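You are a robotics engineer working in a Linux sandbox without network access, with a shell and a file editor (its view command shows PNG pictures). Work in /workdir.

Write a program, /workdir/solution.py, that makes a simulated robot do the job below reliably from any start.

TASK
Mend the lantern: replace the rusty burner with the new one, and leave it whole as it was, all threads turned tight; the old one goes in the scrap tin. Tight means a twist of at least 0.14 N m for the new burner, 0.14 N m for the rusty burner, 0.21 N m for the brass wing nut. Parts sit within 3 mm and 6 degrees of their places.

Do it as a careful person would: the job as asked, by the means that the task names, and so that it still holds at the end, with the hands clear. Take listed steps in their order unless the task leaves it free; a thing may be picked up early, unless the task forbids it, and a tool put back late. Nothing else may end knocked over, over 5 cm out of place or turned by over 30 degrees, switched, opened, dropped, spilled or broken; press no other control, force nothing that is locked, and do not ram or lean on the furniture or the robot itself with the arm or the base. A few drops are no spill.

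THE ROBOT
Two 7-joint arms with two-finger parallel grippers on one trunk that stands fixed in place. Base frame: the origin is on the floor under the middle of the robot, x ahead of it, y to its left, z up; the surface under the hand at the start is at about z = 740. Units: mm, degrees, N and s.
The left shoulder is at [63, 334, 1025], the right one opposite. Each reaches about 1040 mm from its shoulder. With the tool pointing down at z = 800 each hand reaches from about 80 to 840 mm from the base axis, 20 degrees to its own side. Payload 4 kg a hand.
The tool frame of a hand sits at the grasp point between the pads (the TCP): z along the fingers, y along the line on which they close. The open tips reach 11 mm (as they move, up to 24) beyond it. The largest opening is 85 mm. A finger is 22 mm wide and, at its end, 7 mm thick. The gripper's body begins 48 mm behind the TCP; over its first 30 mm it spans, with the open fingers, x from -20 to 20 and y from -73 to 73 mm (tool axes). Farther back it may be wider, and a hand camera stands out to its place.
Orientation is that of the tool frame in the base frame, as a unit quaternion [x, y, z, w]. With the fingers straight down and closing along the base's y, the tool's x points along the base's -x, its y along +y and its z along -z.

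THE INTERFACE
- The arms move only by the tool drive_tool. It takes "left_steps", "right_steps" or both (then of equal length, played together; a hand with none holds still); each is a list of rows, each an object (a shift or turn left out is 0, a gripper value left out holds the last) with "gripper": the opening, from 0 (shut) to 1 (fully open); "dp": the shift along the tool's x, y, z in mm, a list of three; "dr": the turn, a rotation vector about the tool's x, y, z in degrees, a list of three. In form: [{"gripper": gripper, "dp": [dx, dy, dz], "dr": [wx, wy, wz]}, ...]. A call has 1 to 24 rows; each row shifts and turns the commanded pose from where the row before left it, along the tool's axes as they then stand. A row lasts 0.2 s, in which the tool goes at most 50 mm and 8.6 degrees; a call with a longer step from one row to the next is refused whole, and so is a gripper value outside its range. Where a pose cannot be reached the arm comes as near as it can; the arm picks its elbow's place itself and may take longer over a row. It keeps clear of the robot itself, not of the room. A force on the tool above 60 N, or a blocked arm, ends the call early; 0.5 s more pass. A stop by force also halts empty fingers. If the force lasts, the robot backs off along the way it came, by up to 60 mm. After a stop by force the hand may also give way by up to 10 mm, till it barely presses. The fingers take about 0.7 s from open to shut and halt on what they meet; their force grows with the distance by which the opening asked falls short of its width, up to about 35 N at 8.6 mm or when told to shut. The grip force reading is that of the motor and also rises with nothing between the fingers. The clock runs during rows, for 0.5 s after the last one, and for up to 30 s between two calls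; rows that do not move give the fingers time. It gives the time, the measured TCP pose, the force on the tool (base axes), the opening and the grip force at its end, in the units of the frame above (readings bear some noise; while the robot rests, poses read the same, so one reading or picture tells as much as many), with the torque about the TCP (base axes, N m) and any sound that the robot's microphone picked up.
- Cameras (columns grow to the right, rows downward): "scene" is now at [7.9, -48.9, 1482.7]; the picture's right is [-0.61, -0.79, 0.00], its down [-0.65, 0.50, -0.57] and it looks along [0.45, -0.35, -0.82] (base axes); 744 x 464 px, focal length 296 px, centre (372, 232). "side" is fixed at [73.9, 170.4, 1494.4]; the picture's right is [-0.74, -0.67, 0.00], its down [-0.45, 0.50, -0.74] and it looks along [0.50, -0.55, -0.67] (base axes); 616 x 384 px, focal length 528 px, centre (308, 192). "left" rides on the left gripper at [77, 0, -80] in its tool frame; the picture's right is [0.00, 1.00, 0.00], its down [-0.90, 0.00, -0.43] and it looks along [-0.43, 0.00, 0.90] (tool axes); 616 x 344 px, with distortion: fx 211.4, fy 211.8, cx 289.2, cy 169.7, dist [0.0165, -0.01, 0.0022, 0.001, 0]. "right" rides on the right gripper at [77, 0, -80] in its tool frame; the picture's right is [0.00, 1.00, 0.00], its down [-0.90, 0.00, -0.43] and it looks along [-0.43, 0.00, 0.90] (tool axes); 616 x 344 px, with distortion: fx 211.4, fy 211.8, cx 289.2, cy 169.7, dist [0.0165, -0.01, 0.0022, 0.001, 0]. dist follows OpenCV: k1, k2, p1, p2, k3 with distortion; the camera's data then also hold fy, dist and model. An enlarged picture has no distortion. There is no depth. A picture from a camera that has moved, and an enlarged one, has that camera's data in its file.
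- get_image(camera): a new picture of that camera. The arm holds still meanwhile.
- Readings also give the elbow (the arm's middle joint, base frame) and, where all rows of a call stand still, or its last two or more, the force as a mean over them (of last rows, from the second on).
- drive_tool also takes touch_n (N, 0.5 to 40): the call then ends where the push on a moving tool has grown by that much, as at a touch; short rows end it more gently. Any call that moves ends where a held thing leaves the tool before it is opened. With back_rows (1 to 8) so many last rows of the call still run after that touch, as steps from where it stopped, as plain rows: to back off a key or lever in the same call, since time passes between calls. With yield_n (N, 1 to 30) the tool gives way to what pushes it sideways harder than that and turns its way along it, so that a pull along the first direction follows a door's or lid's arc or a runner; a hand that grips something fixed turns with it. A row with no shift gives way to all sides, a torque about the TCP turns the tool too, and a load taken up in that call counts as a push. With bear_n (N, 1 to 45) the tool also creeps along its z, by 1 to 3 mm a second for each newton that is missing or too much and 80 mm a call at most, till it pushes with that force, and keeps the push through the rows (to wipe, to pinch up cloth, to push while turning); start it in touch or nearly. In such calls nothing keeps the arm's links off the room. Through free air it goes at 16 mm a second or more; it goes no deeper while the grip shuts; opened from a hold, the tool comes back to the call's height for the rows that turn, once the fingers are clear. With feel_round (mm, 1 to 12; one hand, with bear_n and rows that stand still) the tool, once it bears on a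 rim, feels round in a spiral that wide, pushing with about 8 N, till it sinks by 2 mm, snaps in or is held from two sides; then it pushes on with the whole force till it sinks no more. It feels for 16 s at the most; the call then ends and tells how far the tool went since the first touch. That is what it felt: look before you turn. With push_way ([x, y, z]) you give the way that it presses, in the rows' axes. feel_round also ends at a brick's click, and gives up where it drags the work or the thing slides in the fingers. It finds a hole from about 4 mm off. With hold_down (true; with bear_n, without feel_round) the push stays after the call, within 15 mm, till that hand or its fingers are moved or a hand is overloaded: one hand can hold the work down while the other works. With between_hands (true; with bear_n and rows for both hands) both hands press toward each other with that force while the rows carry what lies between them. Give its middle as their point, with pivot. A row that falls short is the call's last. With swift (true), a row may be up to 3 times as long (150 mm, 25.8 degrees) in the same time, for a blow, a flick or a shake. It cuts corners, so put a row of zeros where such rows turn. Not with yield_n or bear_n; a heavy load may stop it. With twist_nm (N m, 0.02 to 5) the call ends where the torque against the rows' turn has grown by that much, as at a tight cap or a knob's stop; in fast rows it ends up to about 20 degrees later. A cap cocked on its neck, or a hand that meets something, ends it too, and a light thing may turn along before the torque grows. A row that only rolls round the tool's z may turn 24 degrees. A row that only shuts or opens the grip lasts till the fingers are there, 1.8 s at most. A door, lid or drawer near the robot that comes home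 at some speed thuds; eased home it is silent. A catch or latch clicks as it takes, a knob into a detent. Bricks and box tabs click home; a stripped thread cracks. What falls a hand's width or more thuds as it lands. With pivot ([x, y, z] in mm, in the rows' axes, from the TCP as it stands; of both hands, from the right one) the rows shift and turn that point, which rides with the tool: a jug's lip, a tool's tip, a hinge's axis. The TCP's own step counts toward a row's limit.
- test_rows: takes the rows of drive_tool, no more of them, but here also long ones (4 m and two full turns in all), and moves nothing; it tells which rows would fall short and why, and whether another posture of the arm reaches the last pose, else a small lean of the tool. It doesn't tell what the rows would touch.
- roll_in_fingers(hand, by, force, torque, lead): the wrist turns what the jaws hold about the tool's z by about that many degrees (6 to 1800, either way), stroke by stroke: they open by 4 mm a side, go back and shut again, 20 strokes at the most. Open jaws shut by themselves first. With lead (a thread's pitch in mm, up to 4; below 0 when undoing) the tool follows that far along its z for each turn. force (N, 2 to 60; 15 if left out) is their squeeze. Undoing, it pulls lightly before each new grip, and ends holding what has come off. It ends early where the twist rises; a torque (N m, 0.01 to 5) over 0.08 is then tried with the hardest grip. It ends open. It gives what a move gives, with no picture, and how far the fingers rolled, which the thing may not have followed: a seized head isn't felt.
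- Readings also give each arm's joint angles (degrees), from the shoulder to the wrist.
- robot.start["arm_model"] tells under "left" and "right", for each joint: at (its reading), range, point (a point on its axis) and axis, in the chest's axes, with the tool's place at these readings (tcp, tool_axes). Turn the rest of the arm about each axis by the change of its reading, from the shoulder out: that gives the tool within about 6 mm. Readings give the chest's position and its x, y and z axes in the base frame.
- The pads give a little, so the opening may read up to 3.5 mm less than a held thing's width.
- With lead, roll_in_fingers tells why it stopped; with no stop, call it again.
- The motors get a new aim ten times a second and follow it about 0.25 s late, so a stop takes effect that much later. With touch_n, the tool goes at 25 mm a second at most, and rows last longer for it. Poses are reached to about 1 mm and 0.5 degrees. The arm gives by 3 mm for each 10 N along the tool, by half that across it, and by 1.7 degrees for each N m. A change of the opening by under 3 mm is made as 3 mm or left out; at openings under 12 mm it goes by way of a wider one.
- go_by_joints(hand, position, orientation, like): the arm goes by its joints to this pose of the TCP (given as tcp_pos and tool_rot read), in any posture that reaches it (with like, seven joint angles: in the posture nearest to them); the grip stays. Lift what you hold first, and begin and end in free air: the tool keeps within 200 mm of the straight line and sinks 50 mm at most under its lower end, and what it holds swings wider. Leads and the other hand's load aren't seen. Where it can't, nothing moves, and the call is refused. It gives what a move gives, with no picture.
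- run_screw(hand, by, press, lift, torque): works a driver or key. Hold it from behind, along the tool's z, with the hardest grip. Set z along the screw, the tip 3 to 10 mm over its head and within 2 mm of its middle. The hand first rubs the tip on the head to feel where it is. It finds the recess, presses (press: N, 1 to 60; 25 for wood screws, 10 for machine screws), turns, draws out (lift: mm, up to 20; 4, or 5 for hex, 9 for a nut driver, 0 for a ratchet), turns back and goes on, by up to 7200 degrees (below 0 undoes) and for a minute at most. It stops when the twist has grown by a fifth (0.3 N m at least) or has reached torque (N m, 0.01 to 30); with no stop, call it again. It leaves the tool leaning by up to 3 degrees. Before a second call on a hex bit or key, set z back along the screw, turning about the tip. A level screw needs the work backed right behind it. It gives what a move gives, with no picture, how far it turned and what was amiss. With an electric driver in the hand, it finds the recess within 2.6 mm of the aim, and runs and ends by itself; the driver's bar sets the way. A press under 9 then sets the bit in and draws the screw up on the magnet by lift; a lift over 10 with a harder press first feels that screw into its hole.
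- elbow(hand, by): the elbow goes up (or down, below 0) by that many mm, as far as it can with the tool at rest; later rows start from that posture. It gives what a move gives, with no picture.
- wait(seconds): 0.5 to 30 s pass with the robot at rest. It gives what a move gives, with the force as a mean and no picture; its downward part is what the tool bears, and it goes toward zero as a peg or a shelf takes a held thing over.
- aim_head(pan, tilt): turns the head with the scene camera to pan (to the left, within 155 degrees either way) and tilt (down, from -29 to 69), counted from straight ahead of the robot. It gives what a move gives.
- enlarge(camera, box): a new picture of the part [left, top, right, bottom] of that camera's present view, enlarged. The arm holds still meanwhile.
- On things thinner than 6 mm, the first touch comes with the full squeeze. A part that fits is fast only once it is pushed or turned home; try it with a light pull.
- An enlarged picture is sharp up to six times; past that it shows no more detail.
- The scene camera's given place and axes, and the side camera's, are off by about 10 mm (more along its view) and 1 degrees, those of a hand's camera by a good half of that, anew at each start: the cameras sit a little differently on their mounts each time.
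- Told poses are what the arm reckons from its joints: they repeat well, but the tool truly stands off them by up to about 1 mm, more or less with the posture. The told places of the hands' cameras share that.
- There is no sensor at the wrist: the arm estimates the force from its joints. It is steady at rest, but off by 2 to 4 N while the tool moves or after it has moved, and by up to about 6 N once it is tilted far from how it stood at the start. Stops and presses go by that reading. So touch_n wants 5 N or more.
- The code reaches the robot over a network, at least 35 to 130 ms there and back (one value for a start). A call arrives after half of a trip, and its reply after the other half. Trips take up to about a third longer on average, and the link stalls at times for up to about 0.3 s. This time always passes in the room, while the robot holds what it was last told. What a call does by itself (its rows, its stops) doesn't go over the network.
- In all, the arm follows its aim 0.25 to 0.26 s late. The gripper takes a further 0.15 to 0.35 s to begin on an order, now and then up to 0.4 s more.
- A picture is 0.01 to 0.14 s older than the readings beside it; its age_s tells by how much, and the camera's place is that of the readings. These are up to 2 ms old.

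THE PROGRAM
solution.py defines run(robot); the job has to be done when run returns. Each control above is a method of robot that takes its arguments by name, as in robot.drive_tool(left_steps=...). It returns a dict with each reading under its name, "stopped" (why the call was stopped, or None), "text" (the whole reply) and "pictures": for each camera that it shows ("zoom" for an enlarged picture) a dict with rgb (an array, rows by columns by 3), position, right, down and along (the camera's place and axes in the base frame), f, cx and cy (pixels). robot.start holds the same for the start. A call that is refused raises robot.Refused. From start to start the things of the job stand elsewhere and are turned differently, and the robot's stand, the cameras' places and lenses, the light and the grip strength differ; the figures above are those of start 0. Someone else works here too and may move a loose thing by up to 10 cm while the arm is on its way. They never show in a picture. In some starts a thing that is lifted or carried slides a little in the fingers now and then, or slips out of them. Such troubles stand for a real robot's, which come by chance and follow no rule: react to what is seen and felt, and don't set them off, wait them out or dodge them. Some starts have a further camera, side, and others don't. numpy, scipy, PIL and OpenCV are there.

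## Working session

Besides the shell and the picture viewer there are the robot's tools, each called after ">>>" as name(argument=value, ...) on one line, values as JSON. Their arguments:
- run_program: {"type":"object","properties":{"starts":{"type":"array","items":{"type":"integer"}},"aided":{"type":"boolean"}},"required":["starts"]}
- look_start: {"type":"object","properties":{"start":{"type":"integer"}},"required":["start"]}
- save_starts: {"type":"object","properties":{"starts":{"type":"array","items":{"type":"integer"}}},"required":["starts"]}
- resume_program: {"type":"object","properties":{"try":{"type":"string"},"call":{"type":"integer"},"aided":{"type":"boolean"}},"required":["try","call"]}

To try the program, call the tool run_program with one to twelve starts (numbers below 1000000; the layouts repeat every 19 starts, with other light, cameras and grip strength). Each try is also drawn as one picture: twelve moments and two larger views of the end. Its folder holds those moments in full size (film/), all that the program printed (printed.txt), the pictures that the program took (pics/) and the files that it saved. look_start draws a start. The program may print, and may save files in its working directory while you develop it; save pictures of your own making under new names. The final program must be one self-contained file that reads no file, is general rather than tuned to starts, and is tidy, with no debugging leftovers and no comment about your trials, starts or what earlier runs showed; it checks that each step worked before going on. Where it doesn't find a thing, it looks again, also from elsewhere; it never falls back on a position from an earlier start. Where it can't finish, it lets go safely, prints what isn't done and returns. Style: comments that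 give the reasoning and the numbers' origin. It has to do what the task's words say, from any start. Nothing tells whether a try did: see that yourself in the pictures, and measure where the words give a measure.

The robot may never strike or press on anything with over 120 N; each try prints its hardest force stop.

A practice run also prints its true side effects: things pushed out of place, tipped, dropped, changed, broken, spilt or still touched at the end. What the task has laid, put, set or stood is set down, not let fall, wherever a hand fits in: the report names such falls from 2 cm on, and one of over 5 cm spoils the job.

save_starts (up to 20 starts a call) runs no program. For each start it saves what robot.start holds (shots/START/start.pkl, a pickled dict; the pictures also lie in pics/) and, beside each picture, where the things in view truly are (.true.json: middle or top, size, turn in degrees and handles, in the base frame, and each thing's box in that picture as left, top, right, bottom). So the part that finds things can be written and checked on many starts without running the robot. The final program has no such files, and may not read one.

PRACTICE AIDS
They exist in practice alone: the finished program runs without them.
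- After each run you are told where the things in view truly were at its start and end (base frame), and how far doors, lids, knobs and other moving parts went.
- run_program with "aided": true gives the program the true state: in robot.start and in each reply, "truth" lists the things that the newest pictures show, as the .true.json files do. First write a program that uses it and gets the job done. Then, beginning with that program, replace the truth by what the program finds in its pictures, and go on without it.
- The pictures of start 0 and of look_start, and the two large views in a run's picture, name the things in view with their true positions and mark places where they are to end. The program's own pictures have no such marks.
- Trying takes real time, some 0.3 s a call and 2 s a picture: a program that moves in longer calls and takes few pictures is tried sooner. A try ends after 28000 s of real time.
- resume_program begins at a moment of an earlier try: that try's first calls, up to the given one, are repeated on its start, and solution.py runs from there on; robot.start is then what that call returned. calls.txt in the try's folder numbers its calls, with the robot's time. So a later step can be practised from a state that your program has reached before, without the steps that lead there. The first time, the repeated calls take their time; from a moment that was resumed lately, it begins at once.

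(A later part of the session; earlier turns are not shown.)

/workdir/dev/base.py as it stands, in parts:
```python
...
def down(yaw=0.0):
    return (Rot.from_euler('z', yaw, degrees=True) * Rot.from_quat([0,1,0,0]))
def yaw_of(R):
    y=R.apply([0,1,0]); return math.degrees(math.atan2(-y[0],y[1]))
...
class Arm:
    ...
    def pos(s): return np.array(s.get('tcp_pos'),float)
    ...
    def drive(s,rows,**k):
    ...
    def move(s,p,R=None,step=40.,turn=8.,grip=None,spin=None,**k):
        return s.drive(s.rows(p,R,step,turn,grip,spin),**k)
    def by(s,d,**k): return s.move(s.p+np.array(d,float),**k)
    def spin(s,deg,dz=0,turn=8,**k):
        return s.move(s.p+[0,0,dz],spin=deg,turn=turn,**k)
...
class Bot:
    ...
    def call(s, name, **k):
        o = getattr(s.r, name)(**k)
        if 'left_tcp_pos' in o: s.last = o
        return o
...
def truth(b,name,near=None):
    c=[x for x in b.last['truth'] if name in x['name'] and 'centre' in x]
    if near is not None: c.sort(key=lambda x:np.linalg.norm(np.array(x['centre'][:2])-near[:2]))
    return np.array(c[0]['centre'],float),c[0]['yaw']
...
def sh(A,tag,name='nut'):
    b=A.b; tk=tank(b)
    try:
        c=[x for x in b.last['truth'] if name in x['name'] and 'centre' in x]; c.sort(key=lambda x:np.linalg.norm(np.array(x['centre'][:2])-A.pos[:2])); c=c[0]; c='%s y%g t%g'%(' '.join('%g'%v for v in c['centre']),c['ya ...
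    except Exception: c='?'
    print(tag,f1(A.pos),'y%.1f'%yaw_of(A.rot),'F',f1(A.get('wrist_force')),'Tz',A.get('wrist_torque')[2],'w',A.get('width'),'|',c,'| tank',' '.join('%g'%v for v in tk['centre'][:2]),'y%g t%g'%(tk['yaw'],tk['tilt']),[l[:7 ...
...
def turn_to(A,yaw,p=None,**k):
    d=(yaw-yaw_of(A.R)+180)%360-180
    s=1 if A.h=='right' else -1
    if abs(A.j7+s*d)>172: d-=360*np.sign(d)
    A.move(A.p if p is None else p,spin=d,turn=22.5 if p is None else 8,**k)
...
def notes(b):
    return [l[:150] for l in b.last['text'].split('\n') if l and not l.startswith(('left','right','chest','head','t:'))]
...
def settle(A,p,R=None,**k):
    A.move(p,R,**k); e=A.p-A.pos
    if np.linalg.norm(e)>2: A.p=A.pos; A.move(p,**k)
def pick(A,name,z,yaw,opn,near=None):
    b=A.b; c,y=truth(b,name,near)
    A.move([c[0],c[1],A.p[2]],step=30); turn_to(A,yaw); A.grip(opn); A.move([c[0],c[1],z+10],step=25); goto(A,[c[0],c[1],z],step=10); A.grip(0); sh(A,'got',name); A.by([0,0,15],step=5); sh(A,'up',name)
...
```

```bash
cd /workdir && cat runs/028_start0/printed.txt | cut -c1-160 | head -30;  tail -1 runs/028_start0/calls.txt
```

```text
grip [538.5 -229.5 917.1] y-90.8 F [2.5 0.9 -0.2] Tz -0.1 w 13.9 | 539 -230 901 y-91 t0 | tank 536 -290 y-92 t0 
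turn [538.8 -230.5 916.7] y88.9 F [1.9 -0.9 0.7] Tz 0.03 w 13.9 | 539 -230 900 y90 t0 | tank 536 -290 y-92 t0 
grip [538.6 -229.7 916.8] y-90.8 F [1.7 1.6 1.5] Tz -0.03 w 13.9 | 539 -230 900 y89 t0 | tank 536 -290 y-92 t0 
turn [538.8 -230.3 916.5] y88.9 F [1.3 -2.0 1.0] Tz 0.01 w 13.9 | 539 -230 900 y-91 t0 | tank 536 -290 y-92 t0 
grip [538.6 -230.0 916.8] y-91.0 F [1.5 1.3 0.7] Tz -0.07 w 13.9 | 539 -230 900 y-91 t0 | tank 536 -290 y-92 t0 
turn [538.8 -230.0 916.5] y88.5 F [1.3 -0.8 0.6] Tz -0.06 w 13.9 | 539 -230 900 y89 t0 | tank 536 -290 y-92 t0 
grip [538.7 -229.2 916.0] y-90.9 F [1.7 2.1 -0.5] Tz -0.04 w 13.9 | 539 -230 900 y89 t0 | tank 536 -290 y-92 t0 
turn [538.9 -230.9 915.6] y89.0 F [2.3 -1.9 -0.1] Tz -0.04 w 13.9 | 539 -230 899 y-90 t0 | tank 536 -290 y-92 t0 
grip [538.8 -229.4 916.1] y-90.8 F [3.1 0.6 2.5] Tz -0.02 w 13.9 | 539 -230 899 y-90 t0 | tank 536 -290 y-92 t0 
turn [538.7 -230.3 915.8] y88.8 F [4.0 -0.9 -0.1] Tz -0.01 w 13.9 | 539 -230 899 y90 t0 | tank 536 -290 y-92 t0 
grip [538.7 -228.8 915.2] y-90.8 F [1.8 2.4 0.5] Tz -0.11 w 13.9 | 539 -230 899 y90 t0 | tank 536 -290 y-92 t0 
turn [538.9 -230.8 914.8] y89.2 F [1.6 -1.5 0.6] Tz -0.12 w 13.9 | 539 -230 898 y-90 t0 | tank 536 -290 y-92 t0 
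grip [538.6 -229.8 914.9] y-90.8 F [1.8 0.0 0.2] Tz -0.08 w 13.9 | 539 -230 898 y-90 t0 | tank 536 -290 y-92 t0 
turn [538.8 -230.3 914.6] y88.7 F [3.0 -1.4 0.5] Tz -0.04 w 13.9 | 539 -230 898 y91 t0 | tank 536 -290 y-92 t0 
grip [538.6 -229.6 914.3] y-90.8 F [2.4 1.1 0.1] Tz -0.04 w 13.9 | 539 -230 898 y91 t0 | tank 536 -290 y-92 t0 
turn [538.7 -230.3 913.7] y89.0 F [3.4 -0.6 1.1] Tz -0.03 w 13.9 | 539 -230 898 y-89 t0 | tank 536 -290 y-92 t0 
grip [538.7 -229.2 914.4] y-90.8 F [2.2 1.8 -0.5] Tz -0.06 w 13.9 | 539 -230 898 y-89 t0 | tank 536 -290 y-92 t0 
turn [538.7 -230.3 913.8] y89.0 F [2.3 -1.9 0.6] Tz 0.02 w 13.9 | 539 -230 897 y92 t0 | tank 536 -290 y-92 t0 
grip [538.7 -229.0 913.8] y-90.9 F [1.5 0.7 1.5] Tz 0.02 w 13.9 | 539 -230 897 y92 t0 | tank 536 -290 y-92 t0 
turn [538.9 -231.0 913.6] y89.4 F [1.2 -0.7 0.3] Tz -0.17 w 13.9 | 539 -230 897 y-86 t0 | tank 536 -290 y-92 t0 
grip [538.6 -229.2 912.8] y-90.8 F [1.9 1.7 0.2] Tz 0.0 w 13.9 | 539 -230 897 y-86 t0 | tank 536 -290 y-92 t0 
turn [538.8 -230.1 912.6] y89.2 F [3.0 0.0 0.0] Tz 0.06 w 13.9 | 539 -230 896 y96 t0 | tank 536 -290 y-92 t0 
grip [538.4 -229.6 913.1] y-90.8 F [3.1 1.9 -0.2] Tz 0.02 w 13.9 | 539 -230 896 y96 t0 | tank 536 -290 y-92 t0 
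turn [538.6 -229.2 912.7] y89.1 F [2.1 1.8 0.2] Tz -0.01 w 13.3 | 539 -230 896 y-70 t0 | tank 536 -290 y-92 t0 
grip [538.7 -229.2 912.4] y-91.0 F [2.0 0.2 1.6] Tz 0.04 w 13.3 | 539 -230 896 y-70 t0 | tank 536 -290 y-92 t0 
turn [538.7 -229.6 912.4] y-160.9 F [-0.2 1.4 -0.9] Tz -0.09 w 12.9 | 539 -230 896 y-139 t0 | tank 536 -290 y-92 t0 ['stopped in row 8 (right hand): the torque 
more [538.8 -229.6 912.4] y-164.7 F [2.4 -0.7 -0.2] Tz 0.41 w 13.3 | 539 -230 896 y-140 t0 | tank 536 -290 y-92 t0 
[-3.8, 2.1, 24.6] [0.06, -0.28, 0.07]
more [538.8 -229.7 912.4] y-169.6 F [2.4 -0.1 1.8] Tz 0.46 w 13.6 | 539 -231 896 y-144 t0 | tank 536 -290 y-92 t0 
[-3.8, 2.1, 24.5] [0.06, -0.31, 0.05]
708 1084.0 s drive_tool
```

```bash
cd /workdir && cat dev/base.py > solution.py; cat >> solution.py <<'E'
def run(robot):
    b=Bot(robot); A=b.R; L=b.L
    A.R=down(yaw_of(A.rot)); A.by([0,0,50])
    c,y=truth(b,'tank')
    n,ny=truth(b,'nut',np.array([400,-560])); A.move([400,-560,990]); turn_to(A,ny%180); A.move([400,-560,800],grip=30,step=20); b.call('wait',seconds=1.5)
    pick(A,'nut',766.,ny%180,30,np.array([400,-560]))
    u=np.array([np.cos(np.radians(y)),np.sin(np.radians(y))]); v=np.array([-u[1],u[0]]); P=c[:2]+60*u
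    A.by([0,0,160],step=20); A.move([P[0],P[1],A.p[2]],step=20); turn_to(A,y); A.move([P[0],P[1],935],step=20); sh(A,'over')
    off=truth(b,'nut',A.pos)[0]-A.pos; print(P,off)
    if np.linalg.norm(off)>30: return
    for d in (2*u,2*v,-1.5*u,-1.5*v,3*u):
        settle(A,[P[0]-off[0]+d[0],P[1]-off[1]+d[1],932],step=8)
        A.by([0,0,-22],step=2,touch_n=6); sh(A,'set %s'%(d.round(1)))
        t=b.last['t']
        if A.pos[2]>922: A.drive([{}]*3,bear_n=8,feel_round=4); sh(A,'felt %.1f'%(b.last['t']-t)); print(notes(b),[ (k,v) for k,v in b.last.items() if k.startswith('right_')][6:])
        A.spin(45,dz=1,turn=15); A.by([0,0,18],step=3); A.spin(-45,turn=15); sh(A,'up')
E
```

```text
(no output)
```

>>> resume_program(try="runs/028_start0", call=708, aided=true)

```text
start 0: the program ran to its end; ended at 1173 s after 46 calls; force stops 0; side effects: lantern tank is still touched; lantern nut1 is still touched; picture: runs/029_start0/film.png
truly, at the start (base frame, mm): lantern tank middle [519.0, -271.0, 820.0], turned -95.0 degrees; globe cup middle [519.0, -271.0, 805.0], turned -95.0 degrees; glass globe middle [519.0, -271.0, 842.0], turned -95.0 degrees; lantern hood middle [519.0, -271.0, 913.0], turned -95.0 degrees; new burner middle [530.0, -48.0, 759.0], turned -162.0 degrees; brass wing nut middle [524.0, -211.0, 896.0], turned -95.0 degrees; brass wing nut middle [514.0, -331.0, 896.0], turned -95.0 degrees; rusty burner middle [519.0, -271.0, 802.0], turned -95.0 degrees; scrap tin top [575.0, -450.0, 744.0], turned -90.0 degrees
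truly, at the end (base frame, mm): lantern tank middle [527.0, -300.0, 820.0], turned -106.0 degrees; globe cup middle [527.0, -299.0, 805.0], turned -102.0 degrees; glass globe middle [527.0, -301.0, 842.0], turned -97.0 degrees; lantern hood middle [527.0, -301.0, 913.0], turned -106.0 degrees; new burner middle [527.0, -300.0, 802.0], turned 8.0 degrees; brass wing nut middle [543.0, -242.0, 896.0], turned -174.0 degrees; brass wing nut middle [509.0, -357.0, 910.0], turned 74.0 degrees; rusty burner middle [574.0, -450.0, 763.0], turned 19.0 degrees; scrap tin top [575.0, -450.0, 744.0], turned -90.0 degrees; scrap tin middle [575.0, -450.0, 757.0], turned -90.0 degrees; lantern leaflet middle [835.0, -544.0, 873.0], turned -96.0 degrees
7 -356.8 916.8] y-105.9 F [-0.3 3.2 0.1] Tz -0.12 w 13.3 | 510 -356 901 y95 t0 | tank 528 -298 y-107 t0 ['the right tool went since the first touch: [2.8, -4.9, -7.6]', 'stopped in row 3 (right hand): it sank and bears again, or is held fro']
['the right tool went since the first touch: [2.8, -4.9, -7.6]', 'stopped in row 3 (right hand): it sank and bears again, or is held from two sides; the commanded pose is now the measured one'] [('right_grasp_force', 34.6), ('right_joint angles', [-30.3, 33.1, -41.4, 96.0, 25.0, 60.3, 54.9]), ('right_elbow', [251.8, -450.1, 1379.0])]
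up [509.4 -356.5 935.8] y-106.0 F [0.1 1.2 -0.8] Tz -0.11 w 13.3 | 510 -355 920 y52 t0 | tank 528 -299 y-107 t0 
set [-1.4  0.4] [505.4 -352.8 925.6] y-105.8 F [0.4 0.2 -0.7] Tz -0.02 w 13.3 | 506 -352 909 y52 t0 | tank 528 -299 y-107 t0 ['stopped in row 6 (right hand): the force on the tool changed by as muc']
felt 7.9 [508.3 -347.6 912.3] y-105.8 F [1.9 0.6 1.9] Tz -0.12 w 13.3 | 508 -347 896 y52 t0 | tank 528 -299 y-107 t0 ['the right tool went since the first touch: [2.3, 5.1, -12.9]', 'stopped in row 3 (right hand): it sank and bears again, or is held fro']
['the right tool went since the first touch: [2.3, 5.1, -12.9]', 'stopped in row 3 (right hand): it sank and bears again, or is held from two sides; the commanded pose is now the measured one'] [('right_grasp_force', 34.2), ('right_joint angles', [-16.1, 28.5, -20.6, 97.4, 12.5, 56.0, 65.0]), ('right_elbow', [250.0, -390.9, 1396.1])]
up [508.3 -347.8 931.2] y-106.3 F [0.2 1.9 0.2] Tz -0.14 w 13.3 | 509 -347 915 y52 t0 | tank 528 -299 y-107 t0 
set [-0.8 -2.9] [505.8 -356.0 925.4] y-106.0 F [-0.5 0.9 0.1] Tz -0.02 w 13.3 | 506 -355 909 y52 t0 | tank 528 -299 y-107 t0 ['stopped in row 6 (right hand): the force on the tool changed by as muc']
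felt 6.6 [509.8 -357.0 917.1] y-105.8 F [-0.9 2.8 1.4] Tz -0.01 w 12.9 | 510 -356 901 y53 t0 | tank 528 -299 y-107 t0 ['the right tool went since the first touch: [3.3, -1.1, -8.2]', 'stopped in row 3 (right hand): it sank and bears again, or is held fro']
['the right tool went since the first touch: [3.3, -1.1, -8.2]', 'stopped in row 3 (right hand): it sank and bears again, or is held from two sides; the commanded pose is now the measured one'] [('right_grasp_force', 34.9), ('right_joint angles', [-17.5, 28.3, -20.8, 96.7, 12.1, 56.8, 66.6]), ('right_elbow', [246.9, -395.0, 1396.1])]
up [509.5 -357.2 935.9] y-105.8 F [0.7 0.4 -0.7] Tz -0.1 w 3.1 | 509 -357 910 y74 t2 | tank 527 -300 y-106 t0
```

```bash
cd /workdir && cat runs/029_start0/printed.txt | cut -c1-460 | head -40;  tail -1 runs/029_start0/calls.txt
```

```text
got [400.3 -560.2 766.0] y64.1 F [0.8 1.1 -0.7] Tz 0.02 w 13.9 | 400 -560 750 y-116 t0 | tank 524 -296 y-106 t0 
up [400.3 -560.5 781.0] y64.1 F [0.0 1.8 -1.3] Tz -0.03 w 13.9 | 400 -560 765 y-116 t0 | tank 524 -296 y-106 t0 
over [506.6 -353.5 934.4] y-105.7 F [-0.3 1.0 0.7] Tz -0.04 w 13.6 | 506 -354 919 y86 t0 | tank 524 -296 y-106 t0 
[ 506.46175865 -353.67570176] [ -0.6  -0.5 -15.4]
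set [-0.6 -1.9] [506.9 -355.3 924.8] y-105.8 F [0.6 1.3 1.0] Tz -0.08 w 13.6 | 507 -356 909 y86 t0 | tank 524 -296 y-106 t0 ['stopped in row 7 (right hand): the force on the tool changed by as muc']
felt 5.1 [508.4 -352.5 916.3] y-105.9 F [-1.1 2.1 0.7] Tz 0.09 w 13.3 | 508 -354 901 y90 t0 | tank 524 -296 y-105 t0 ['the right tool went since the first touch: [1.6, 2.8, -8.3]', 'stopped in row 3 (right hand): it sank and bears again, or is held fro']
['the right tool went since the first touch: [1.6, 2.8, -8.3]', 'stopped in row 3 (right hand): it sank and bears again, or is held from two sides; the commanded pose is now the measured one'] [('right_grasp_force', 35.2), ('right_joint angles', [-44.5, 54.9, -82.4, 95.6, 55.4, 80.9, 28.3]), ('right_elbow', [295.0, -576.1, 1272.1])]
up [508.3 -352.5 935.3] y-105.8 F [-0.6 1.7 -0.4] Tz -0.1 w 13.3 | 508 -353 920 y50 t1 | tank 525 -296 y-105 t0 
set [ 1.9 -0.6] [509.7 -353.9 916.7] y-106.3 F [1.5 1.9 0.2] Tz -0.14 w 13.3 | 509 -355 901 y50 t0 | tank 525 -297 y-105 t0 ['stopped in row 11 (right hand): the force on the tool changed by as mu']
up [509.3 -354.1 935.9] y-106.0 F [-0.5 1.5 -0.9] Tz -0.12 w 13.3 | 509 -353 920 y97 t5 | tank 528 -297 y-106 t0 
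set [0.4 1.4] [507.0 -352.0 924.6] y-105.8 F [-0.1 0.3 -0.5] Tz 0.11 w 13.3 | 507 -351 909 y97 t5 | tank 528 -297 y-106 t0 ['stopped in row 6 (right hand): the force on the tool changed by as muc']
felt 7.2 [509.7 -356.8 916.8] y-105.9 F [-0.3 3.2 0.1] Tz -0.12 w 13.3 | 510 -356 901 y95 t0 | tank 528 -298 y-107 t0 ['the right tool went since the first touch: [2.8, -4.9, -7.6]', 'stopped in row 3 (right hand): it sank and bears again, or is held fro']
['the right tool went since the first touch: [2.8, -4.9, -7.6]', 'stopped in row 3 (right hand): it sank and bears again, or is held from two sides; the commanded pose is now the measured one'] [('right_grasp_force', 34.6), ('right_joint angles', [-30.3, 33.1, -41.4, 96.0, 25.0, 60.3, 54.9]), ('right_elbow', [251.8, -450.1, 1379.0])]
up [509.4 -356.5 935.8] y-106.0 F [0.1 1.2 -0.8] Tz -0.11 w 13.3 | 510 -355 920 y52 t0 | tank 528 -299 y-107 t0 
set [-1.4  0.4] [505.4 -352.8 925.6] y-105.8 F [0.4 0.2 -0.7] Tz -0.02 w 13.3 | 506 -352 909 y52 t0 | tank 528 -299 y-107 t0 ['stopped in row 6 (right hand): the force on the tool changed by as muc']
felt 7.9 [508.3 -347.6 912.3] y-105.8 F [1.9 0.6 1.9] Tz -0.12 w 13.3 | 508 -347 896 y52 t0 | tank 528 -299 y-107 t0 ['the right tool went since the first touch: [2.3, 5.1, -12.9]', 'stopped in row 3 (right hand): it sank and bears again, or is held fro']
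['the right tool went since the first touch: [2.3, 5.1, -12.9]', 'stopped in row 3 (right hand): it sank and bears again, or is held from two sides; the commanded pose is now the measured one'] [('right_grasp_force', 34.2), ('right_joint angles', [-16.1, 28.5, -20.6, 97.4, 12.5, 56.0, 65.0]), ('right_elbow', [250.0, -390.9, 1396.1])]
up [508.3 -347.8 931.2] y-106.3 F [0.2 1.9 0.2] Tz -0.14 w 13.3 | 509 -347 915 y52 t0 | tank 528 -299 y-107 t0 
set [-0.8 -2.9] [505.8 -356.0 925.4] y-106.0 F [-0.5 0.9 0.1] Tz -0.02 w 13.3 | 506 -355 909 y52 t0 | tank 528 -299 y-107 t0 ['stopped in row 6 (right hand): the force on the tool changed by as muc']
felt 6.6 [509.8 -357.0 917.1] y-105.8 F [-0.9 2.8 1.4] Tz -0.01 w 12.9 | 510 -356 901 y53 t0 | tank 528 -299 y-107 t0 ['the right tool went since the first touch: [3.3, -1.1, -8.2]', 'stopped in row 3 (right hand): it sank and bears again, or is held fro']
['the right tool went since the first touch: [3.3, -1.1, -8.2]', 'stopped in row 3 (right hand): it sank and bears again, or is held from two sides; the commanded pose is now the measured one'] [('right_grasp_force', 34.9), ('right_joint angles', [-17.5, 28.3, -20.8, 96.7, 12.1, 56.8, 66.6]), ('right_elbow', [246.9, -395.0, 1396.1])]
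up [509.5 -357.2 935.9] y-105.8 F [0.7 0.4 -0.7] Tz -0.1 w 3.1 | 509 -357 910 y74 t2 | tank 527 -300 y-106 t0 
754 1173.5 s drive_tool
```

```bash
cd /workdir; ls; ls dev runs; cat dev/base.py; cat dev/tools.py; cat dev/mont.py
```

```text
dev
pics
runs
shots
solution.py
start0
tab.py
dev:
base.py
grid.py
mont.py
tools.py

runs:
002_start0
003_start0
004_start0
005_start0
006_start0
007_start0
008_start0
009_start0
010_start0
011_start0
012_start0
013_start0
014_start0
015_start0
016_start0
017_start0
018_start0
019_start0
020_start0
021_start0
022_start0
023_start0
024_start0
025_start0
026_start0
027_start0
028_start0
029_start0
import numpy as np, math, cv2, pickle
from scipy.spatial.transform import Rotation as Rot

def down(yaw=0.0):
    return (Rot.from_euler('z', yaw, degrees=True) * Rot.from_quat([0,1,0,0]))
def yaw_of(R):
    y=R.apply([0,1,0]); return math.degrees(math.atan2(-y[0],y[1]))
def f1(v): return '['+' '.join('%.1f'%x for x in v)+']'
def f2(v): return '['+' '.join('%.2f'%x for x in v)+']'
class Arm:
    def __init__(s, bot, h):
        s.b=bot; s.h=h; s.sync()
    def get(s,k): return s.b.last[s.h+'_'+k]
    @property
    def pos(s): return np.array(s.get('tcp_pos'),float)
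    @property
    def rot(s): return Rot.from_quat(s.get('tool_rot'))
    @property
    def j7(s): return s.get('joint angles')[6]
    def sync(s): s.p=s.pos; s.R=s.rot
    def drive(s,rows,**k):
        for i in range(0,len(rows),24):
            part=rows[i:i+24]
            o=s.b.call('drive_tool',**{s.h+'_steps':part},**k)
            for r in part:
                s.p=s.p+s.R.apply(r.get('dp',[0,0,0])); s.R=s.R*Rot.from_rotvec(r.get('dr',[0,0,0]),degrees=True)
            if o['stopped'] or 'bear_n' in k or 'yield_n' in k: s.sync()
            if o['stopped']: break
        return o
    def rows(s,p,R=None,step=40.,turn=8.,grip=None,spin=None):
        R=s.R if R is None else R
        p=np.array(p,float)
        if spin is None: rv=(s.R.inv()*R).as_rotvec(degrees=True)
        else: rv=np.array([0,0,-spin])
        n=max(1,int(math.ceil(max(np.linalg.norm(p-s.p)/step,np.linalg.norm(rv)/turn))))
        out=[]; Rc=s.R; pc=s.p
        for i in range(1,n+1):
            dp=np.round(Rc.inv().apply(s.p+(p-s.p)*i/n-pc),1)
            dr=np.round((Rc.inv()*s.R*Rot.from_rotvec(rv*i/n,degrees=True)).as_rotvec(degrees=True),2)
            row={'dp':dp.tolist(),'dr':dr.tolist()}
            if grip is not None: row['gripper']=grip/85.
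            out.append(row); pc=pc+Rc.apply(dp); Rc=Rc*Rot.from_rotvec(dr,degrees=True)
        return out
    def move(s,p,R=None,step=40.,turn=8.,grip=None,spin=None,**k):
        return s.drive(s.rows(p,R,step,turn,grip,spin),**k)
    def by(s,d,**k): return s.move(s.p+np.array(d,float),**k)
    def spin(s,deg,dz=0,turn=8,**k):
        return s.move(s.p+[0,0,dz],spin=deg,turn=turn,**k)
    def grip(s,w,n=1):
        return s.drive([{'gripper':w/85.}]*n)
    def show(s,tag='',names=()):
        o=s.b.last; z=s.rot.apply([0,0,1])
        t=''
        for x in o.get('truth',[]):
            if any(n in x['name'] for n in names) and 'centre' in x: t+=' |%s %s y%s t%s'%(x['name'].split()[-1],' '.join('%g'%v for v in x['centre']),x['yaw'],x['tilt'])
        known=('left_','right_','chest','head','t','stopped','text','truth','pictures')
        ex={k:v for k,v in o.items() if not (k.startswith(known[:4]) or k in known[4:] or 'joints allow' in k)}
        print(tag,'t%.0f'%o['t'],f1(s.pos),'y%.1f'%yaw_of(s.rot),'l',f1(np.degrees(z[:2])),'F',f1(s.get('wrist_force')),'T',f2(s.get('wrist_torque')),'w',s.get('width'),s.get('grasp_force'),'J7',s.j7,o['stopped'] or '',ex or '',t)
class Bot:
    def __init__(s, robot):
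        s.r = robot; s.last = robot.start
        s.L=Arm(s,'left'); s.R=Arm(s,'right')
    def call(s, name, **k):
        o = getattr(s.r, name)(**k)
        if 'left_tcp_pos' in o: s.last = o
        return o
    def zoom(s,cam,P,half,asp=1.3):
        pic=s.r.get_image(camera=cam)['pictures'][cam]
        u,v=project(pic,P)
        return s.r.enlarge(camera=cam,box=[int(u-half*asp),int(v-half),int(u+half*asp),int(v+half)])['pictures']['zoom']
def project(pic,P):
    d=np.array(P,float)-pic['position']
    z=d@pic['along']
    return np.stack([pic['cx']+pic['f']*(d@pic['right'])/z, pic['cy']+pic.get('fy',pic['f'])*(d@pic['down'])/z],-1)
def truth(b,name,near=None):
    c=[x for x in b.last['truth'] if name in x['name'] and 'centre' in x]
    if near is not None: c.sort(key=lambda x:np.linalg.norm(np.array(x['centre'][:2])-near[:2]))
    return np.array(c[0]['centre'],float),c[0]['yaw']
def tank(b):
    return [x for x in b.last['truth'] if 'tank' in x['name']][0]
def sh(A,tag,name='nut'):
    b=A.b; tk=tank(b)
    try:
        c=[x for x in b.last['truth'] if name in x['name'] and 'centre' in x]; c.sort(key=lambda x:np.linalg.norm(np.array(x['centre'][:2])-A.pos[:2])); c=c[0]; c='%s y%g t%g'%(' '.join('%g'%v for v in c['centre']),c['yaw'],c['tilt'])
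    except Exception: c='?'
    print(tag,f1(A.pos),'y%.1f'%yaw_of(A.rot),'F',f1(A.get('wrist_force')),'Tz',A.get('wrist_torque')[2],'w',A.get('width'),'|',c,'| tank',' '.join('%g'%v for v in tk['centre'][:2]),'y%g t%g'%(tk['yaw'],tk['tilt']),[l[:70] for l in b.last['text'].split('\n') if not l.startswith(('left','right','chest','head','t:'))] or '')
def goto(A,p,R=None,**k):
    p=np.array(p,float); A.move(p,R,**k)
    for i in range(2):
        e=p-A.pos
        if np.linalg.norm(e)<0.5: break
        q=A.p+e
        r=A.rows(q+[0,0,2.5]); d=A.R.inv().apply([0,0,-2.5]).round(1).tolist()
        A.drive(r+[{'dp':d}])
def turn_to(A,yaw,p=None,**k):
    d=(yaw-yaw_of(A.R)+180)%360-180
    s=1 if A.h=='right' else -1
    if abs(A.j7+s*d)>172: d-=360*np.sign(d)
    A.move(A.p if p is None else p,spin=d,turn=22.5 if p is None else 8,**k)
def hold(b,c,phi,e=45):
    L=b.L; a=np.radians(phi); e=np.radians(e)
    u=np.array([np.cos(a),np.sin(a),0]); z=-u*np.cos(e)-np.array([0,0,np.sin(e)]); x=u*np.sin(e)-np.array([0,0,np.cos(e)])
    R=Rot.from_matrix(np.stack([x,np.cross(z,x),z],1))
    tip=np.array([c[0],c[1],778.])+u*48
    tcp=tip-24*z-11*x
    L.move([450,200,1050],grip=0); L.move(L.p,spin=phi+180-yaw_of(L.R)); L.show('L')
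    L.move(tcp+u*90+[0,0,60],R); L.show('L'); L.move(tcp+[0,0,12]); L.show('L')
    L.by([0,0,-25],step=2,touch_n=6); L.show('Ltouch')
    L.by([0,0,-4]); L.show('Lpress',('tank',))
def s2(A,tag,names=('glass globe','globe cup')):
    t={x['name']:x for x in A.b.last['truth'] if 'centre' in x}
    print(tag,'t%.1f'%A.b.last['t'],f1(A.pos),'Fz',A.get('wrist_force')[2],A.get('width'),*['| %s y%g t%g'%(' '.join('%g'%v for v in t[n]['centre']),t[n]['yaw'],t[n]['tilt']) for n in names],[l[:60] for l in A.b.last['text'].split('\n') if not l.startswith(('left','right','chest','head','t:'))] or '')
def hold2(b,c,phi,e=45,N=25,r=48):
    L=b.L; a=np.radians(phi); e=np.radians(e)
    u=np.array([np.cos(a),np.sin(a),0]); z=-u*np.cos(e)-np.array([0,0,np.sin(e)]); x=u*np.sin(e)-np.array([0,0,np.cos(e)])
    R=Rot.from_matrix(np.stack([x,np.cross(z,x),z],1))
    tip=np.array([c[0],c[1],778.])+u*r
    tcp=tip-24*z-11*x
    L.move(tcp+u*90+[0,0,90],R,grip=0); L.show('L'); L.move(tcp+[0,0,12]); L.show('L')
    L.by([0,0,-25],step=2,touch_n=6); L.show('Ltouch')
    L.drive([{}]*5,bear_n=N,hold_down=True,push_way=R.inv().apply([0,0,-1]).round(3).tolist()); L.show('Lpress',('tank',)); print(b.last['text'][:300])
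def park(A,xy,z,opn,carry=None):
    A.move([xy[0],xy[1],A.p[2] if carry is None else carry],step=20); A.move([xy[0],xy[1],z+8],step=25)
    A.by([0,0,-16],step=2,touch_n=5); A.show('set'); A.grip(opn); A.by([0,0,70])
def holdpose(c,phi,e,r,z0=778.):
    a=np.radians(phi); e=np.radians(e)
    u=np.array([np.cos(a),np.sin(a),0]); z=-u*np.cos(e)-np.array([0,0,np.sin(e)]); x=u*np.sin(e)-np.array([0,0,np.cos(e)])
    R=Rot.from_matrix(np.stack([x,np.cross(z,x),z],1))
    tip=np.array([c[0],c[1],z0])+u*r
    return tip-24*z-11*x,R
def notes(b):
    return [l[:150] for l in b.last['text'].split('\n') if l and not l.startswith(('left','right','chest','head','t:'))]
def postpose(P,phi,e=35,z0=808.):
    a=np.radians(phi); e=np.radians(e)
    u=np.array([np.cos(a),np.sin(a),0]); z=-u*np.cos(e)-np.array([0,0,np.sin(e)]); x=u*np.sin(e)-np.array([0,0,np.cos(e)])
    R=Rot.from_matrix(np.stack([x,np.cross(z,x),z],1))
    return np.array([P[0],P[1],z0])-12*z,R,z
def grippost(b,phi=None,N=0):
    L=b.L; c,y=truth(b,'tank'); psi=y%180
    P=c[:2]+60*np.array([np.cos(np.radians(psi)),np.sin(np.radians(psi))])
    p,R,z=postpose(P,psi if phi is None else phi)
    L.move(p-z*50,R,grip=30); L.move(p,step=10); L.grip(0); sh(L,'post','tank')
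    if N: L.drive([{}]*5,bear_n=N,hold_down=True,push_way=R.inv().apply([0,0,-1]).round(3).tolist()); sh(L,'press','tank')
    print(L.get('elbow'),L.get('joint angles'))
def settle(A,p,R=None,**k):
    A.move(p,R,**k); e=A.p-A.pos
    if np.linalg.norm(e)>2: A.p=A.pos; A.move(p,**k)
def pick(A,name,z,yaw,opn,near=None):
    b=A.b; c,y=truth(b,name,near)
    A.move([c[0],c[1],A.p[2]],step=30); turn_to(A,yaw); A.grip(opn); A.move([c[0],c[1],z+10],step=25); goto(A,[c[0],c[1],z],step=10); A.grip(0); sh(A,'got',name); A.by([0,0,15],step=5); sh(A,'up',name)
def align(A,name,xy,z):
    for i in range(3):
        n,_=truth(A.b,name,A.pos); e=np.array(xy[:2])-n[:2]
        if i and np.linalg.norm(e)<0.8: break
        q=A.p+[e[0],e[1],0]; q[2]=z
        A.drive(A.rows(q+[0,0,3],step=20)+[{'dp':A.R.inv().apply([0,0,-3]).round(1).tolist()}])
import sys,json,cv2,numpy as np
sys.path.insert(0,'/workdir/dev')
from base import *
def load(f):
    j=json.load(open(f[:-4]+'.json')); p={k:(np.array(v,float) if isinstance(v,list) else v) for k,v in j.items()}
    p['rgb']=cv2.imread(f)[...,::-1].copy(); return p
def rect(pic,O,U,V,ur,vr,S=8,step=5):
    uu,vv=np.meshgrid(np.arange(ur[0],ur[1],1/S),np.arange(vr[1],vr[0],-1/S))
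    P=np.array(O,float)+uu[...,None]*np.array(U)+vv[...,None]*np.array(V)
    uv=project(pic,P).astype(np.float32)
    im=cv2.remap(pic['rgb'][...,::-1].copy(),uv[...,0],uv[...,1],cv2.INTER_CUBIC)
    g=im.copy()
    for u in range(int(np.ceil(ur[0]/step))*step,int(ur[1]),step):
        x=int(round((u-ur[0])*S)); cv2.line(g,(x,0),(x,9999),(0,255,0),1)
        if u%(2*step)==0: cv2.putText(im,str(u),(x+2,12),0,0.45,(0,255,255),1); cv2.putText(g,str(u),(x+2,12),0,0.45,(0,255,255),1)
    for v in range(int(np.ceil(vr[0]/step))*step,int(vr[1]),step):
        y=int(round((vr[1]-v)*S)); cv2.line(g,(0,y),(9999,y),(0,255,0),1)
        if v%(2*step)==0: cv2.putText(im,str(v),(0,y-2),0,0.45,(0,255,255),1); cv2.putText(g,str(v),(0,y-2),0,0.45,(0,255,255),1)
    return cv2.addWeighted(im,0.65,g,0.35,0)
import sys,cv2,numpy as np,os
out=sys.argv[1]; cols=int(sys.argv[2]); W=int(sys.argv[3]); fs=sys.argv[4:]
ims=[]
for f in fs:
    im=cv2.imread(f); h=int(im.shape[0]*W/im.shape[1]); im=cv2.resize(im,(W,h),interpolation=cv2.INTER_CUBIC if W>im.shape[1] else cv2.INTER_AREA)
    cv2.putText(im,os.path.basename(f)[:-4],(3,14),0,0.5,(0,255,255),1); ims.append(im)
rows=[]
for i in range(0,len(ims),cols):
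    r=ims[i:i+cols]; H=max(x.shape[0] for x in r)
    r=[np.pad(x,((0,H-x.shape[0]),(0,0),(0,0))) for x in r]
    r=np.hstack(r); rows.append(np.pad(r,((0,0),(0,cols*W-r.shape[1]),(0,0))))
cv2.imwrite(out,np.vstack(rows))
```

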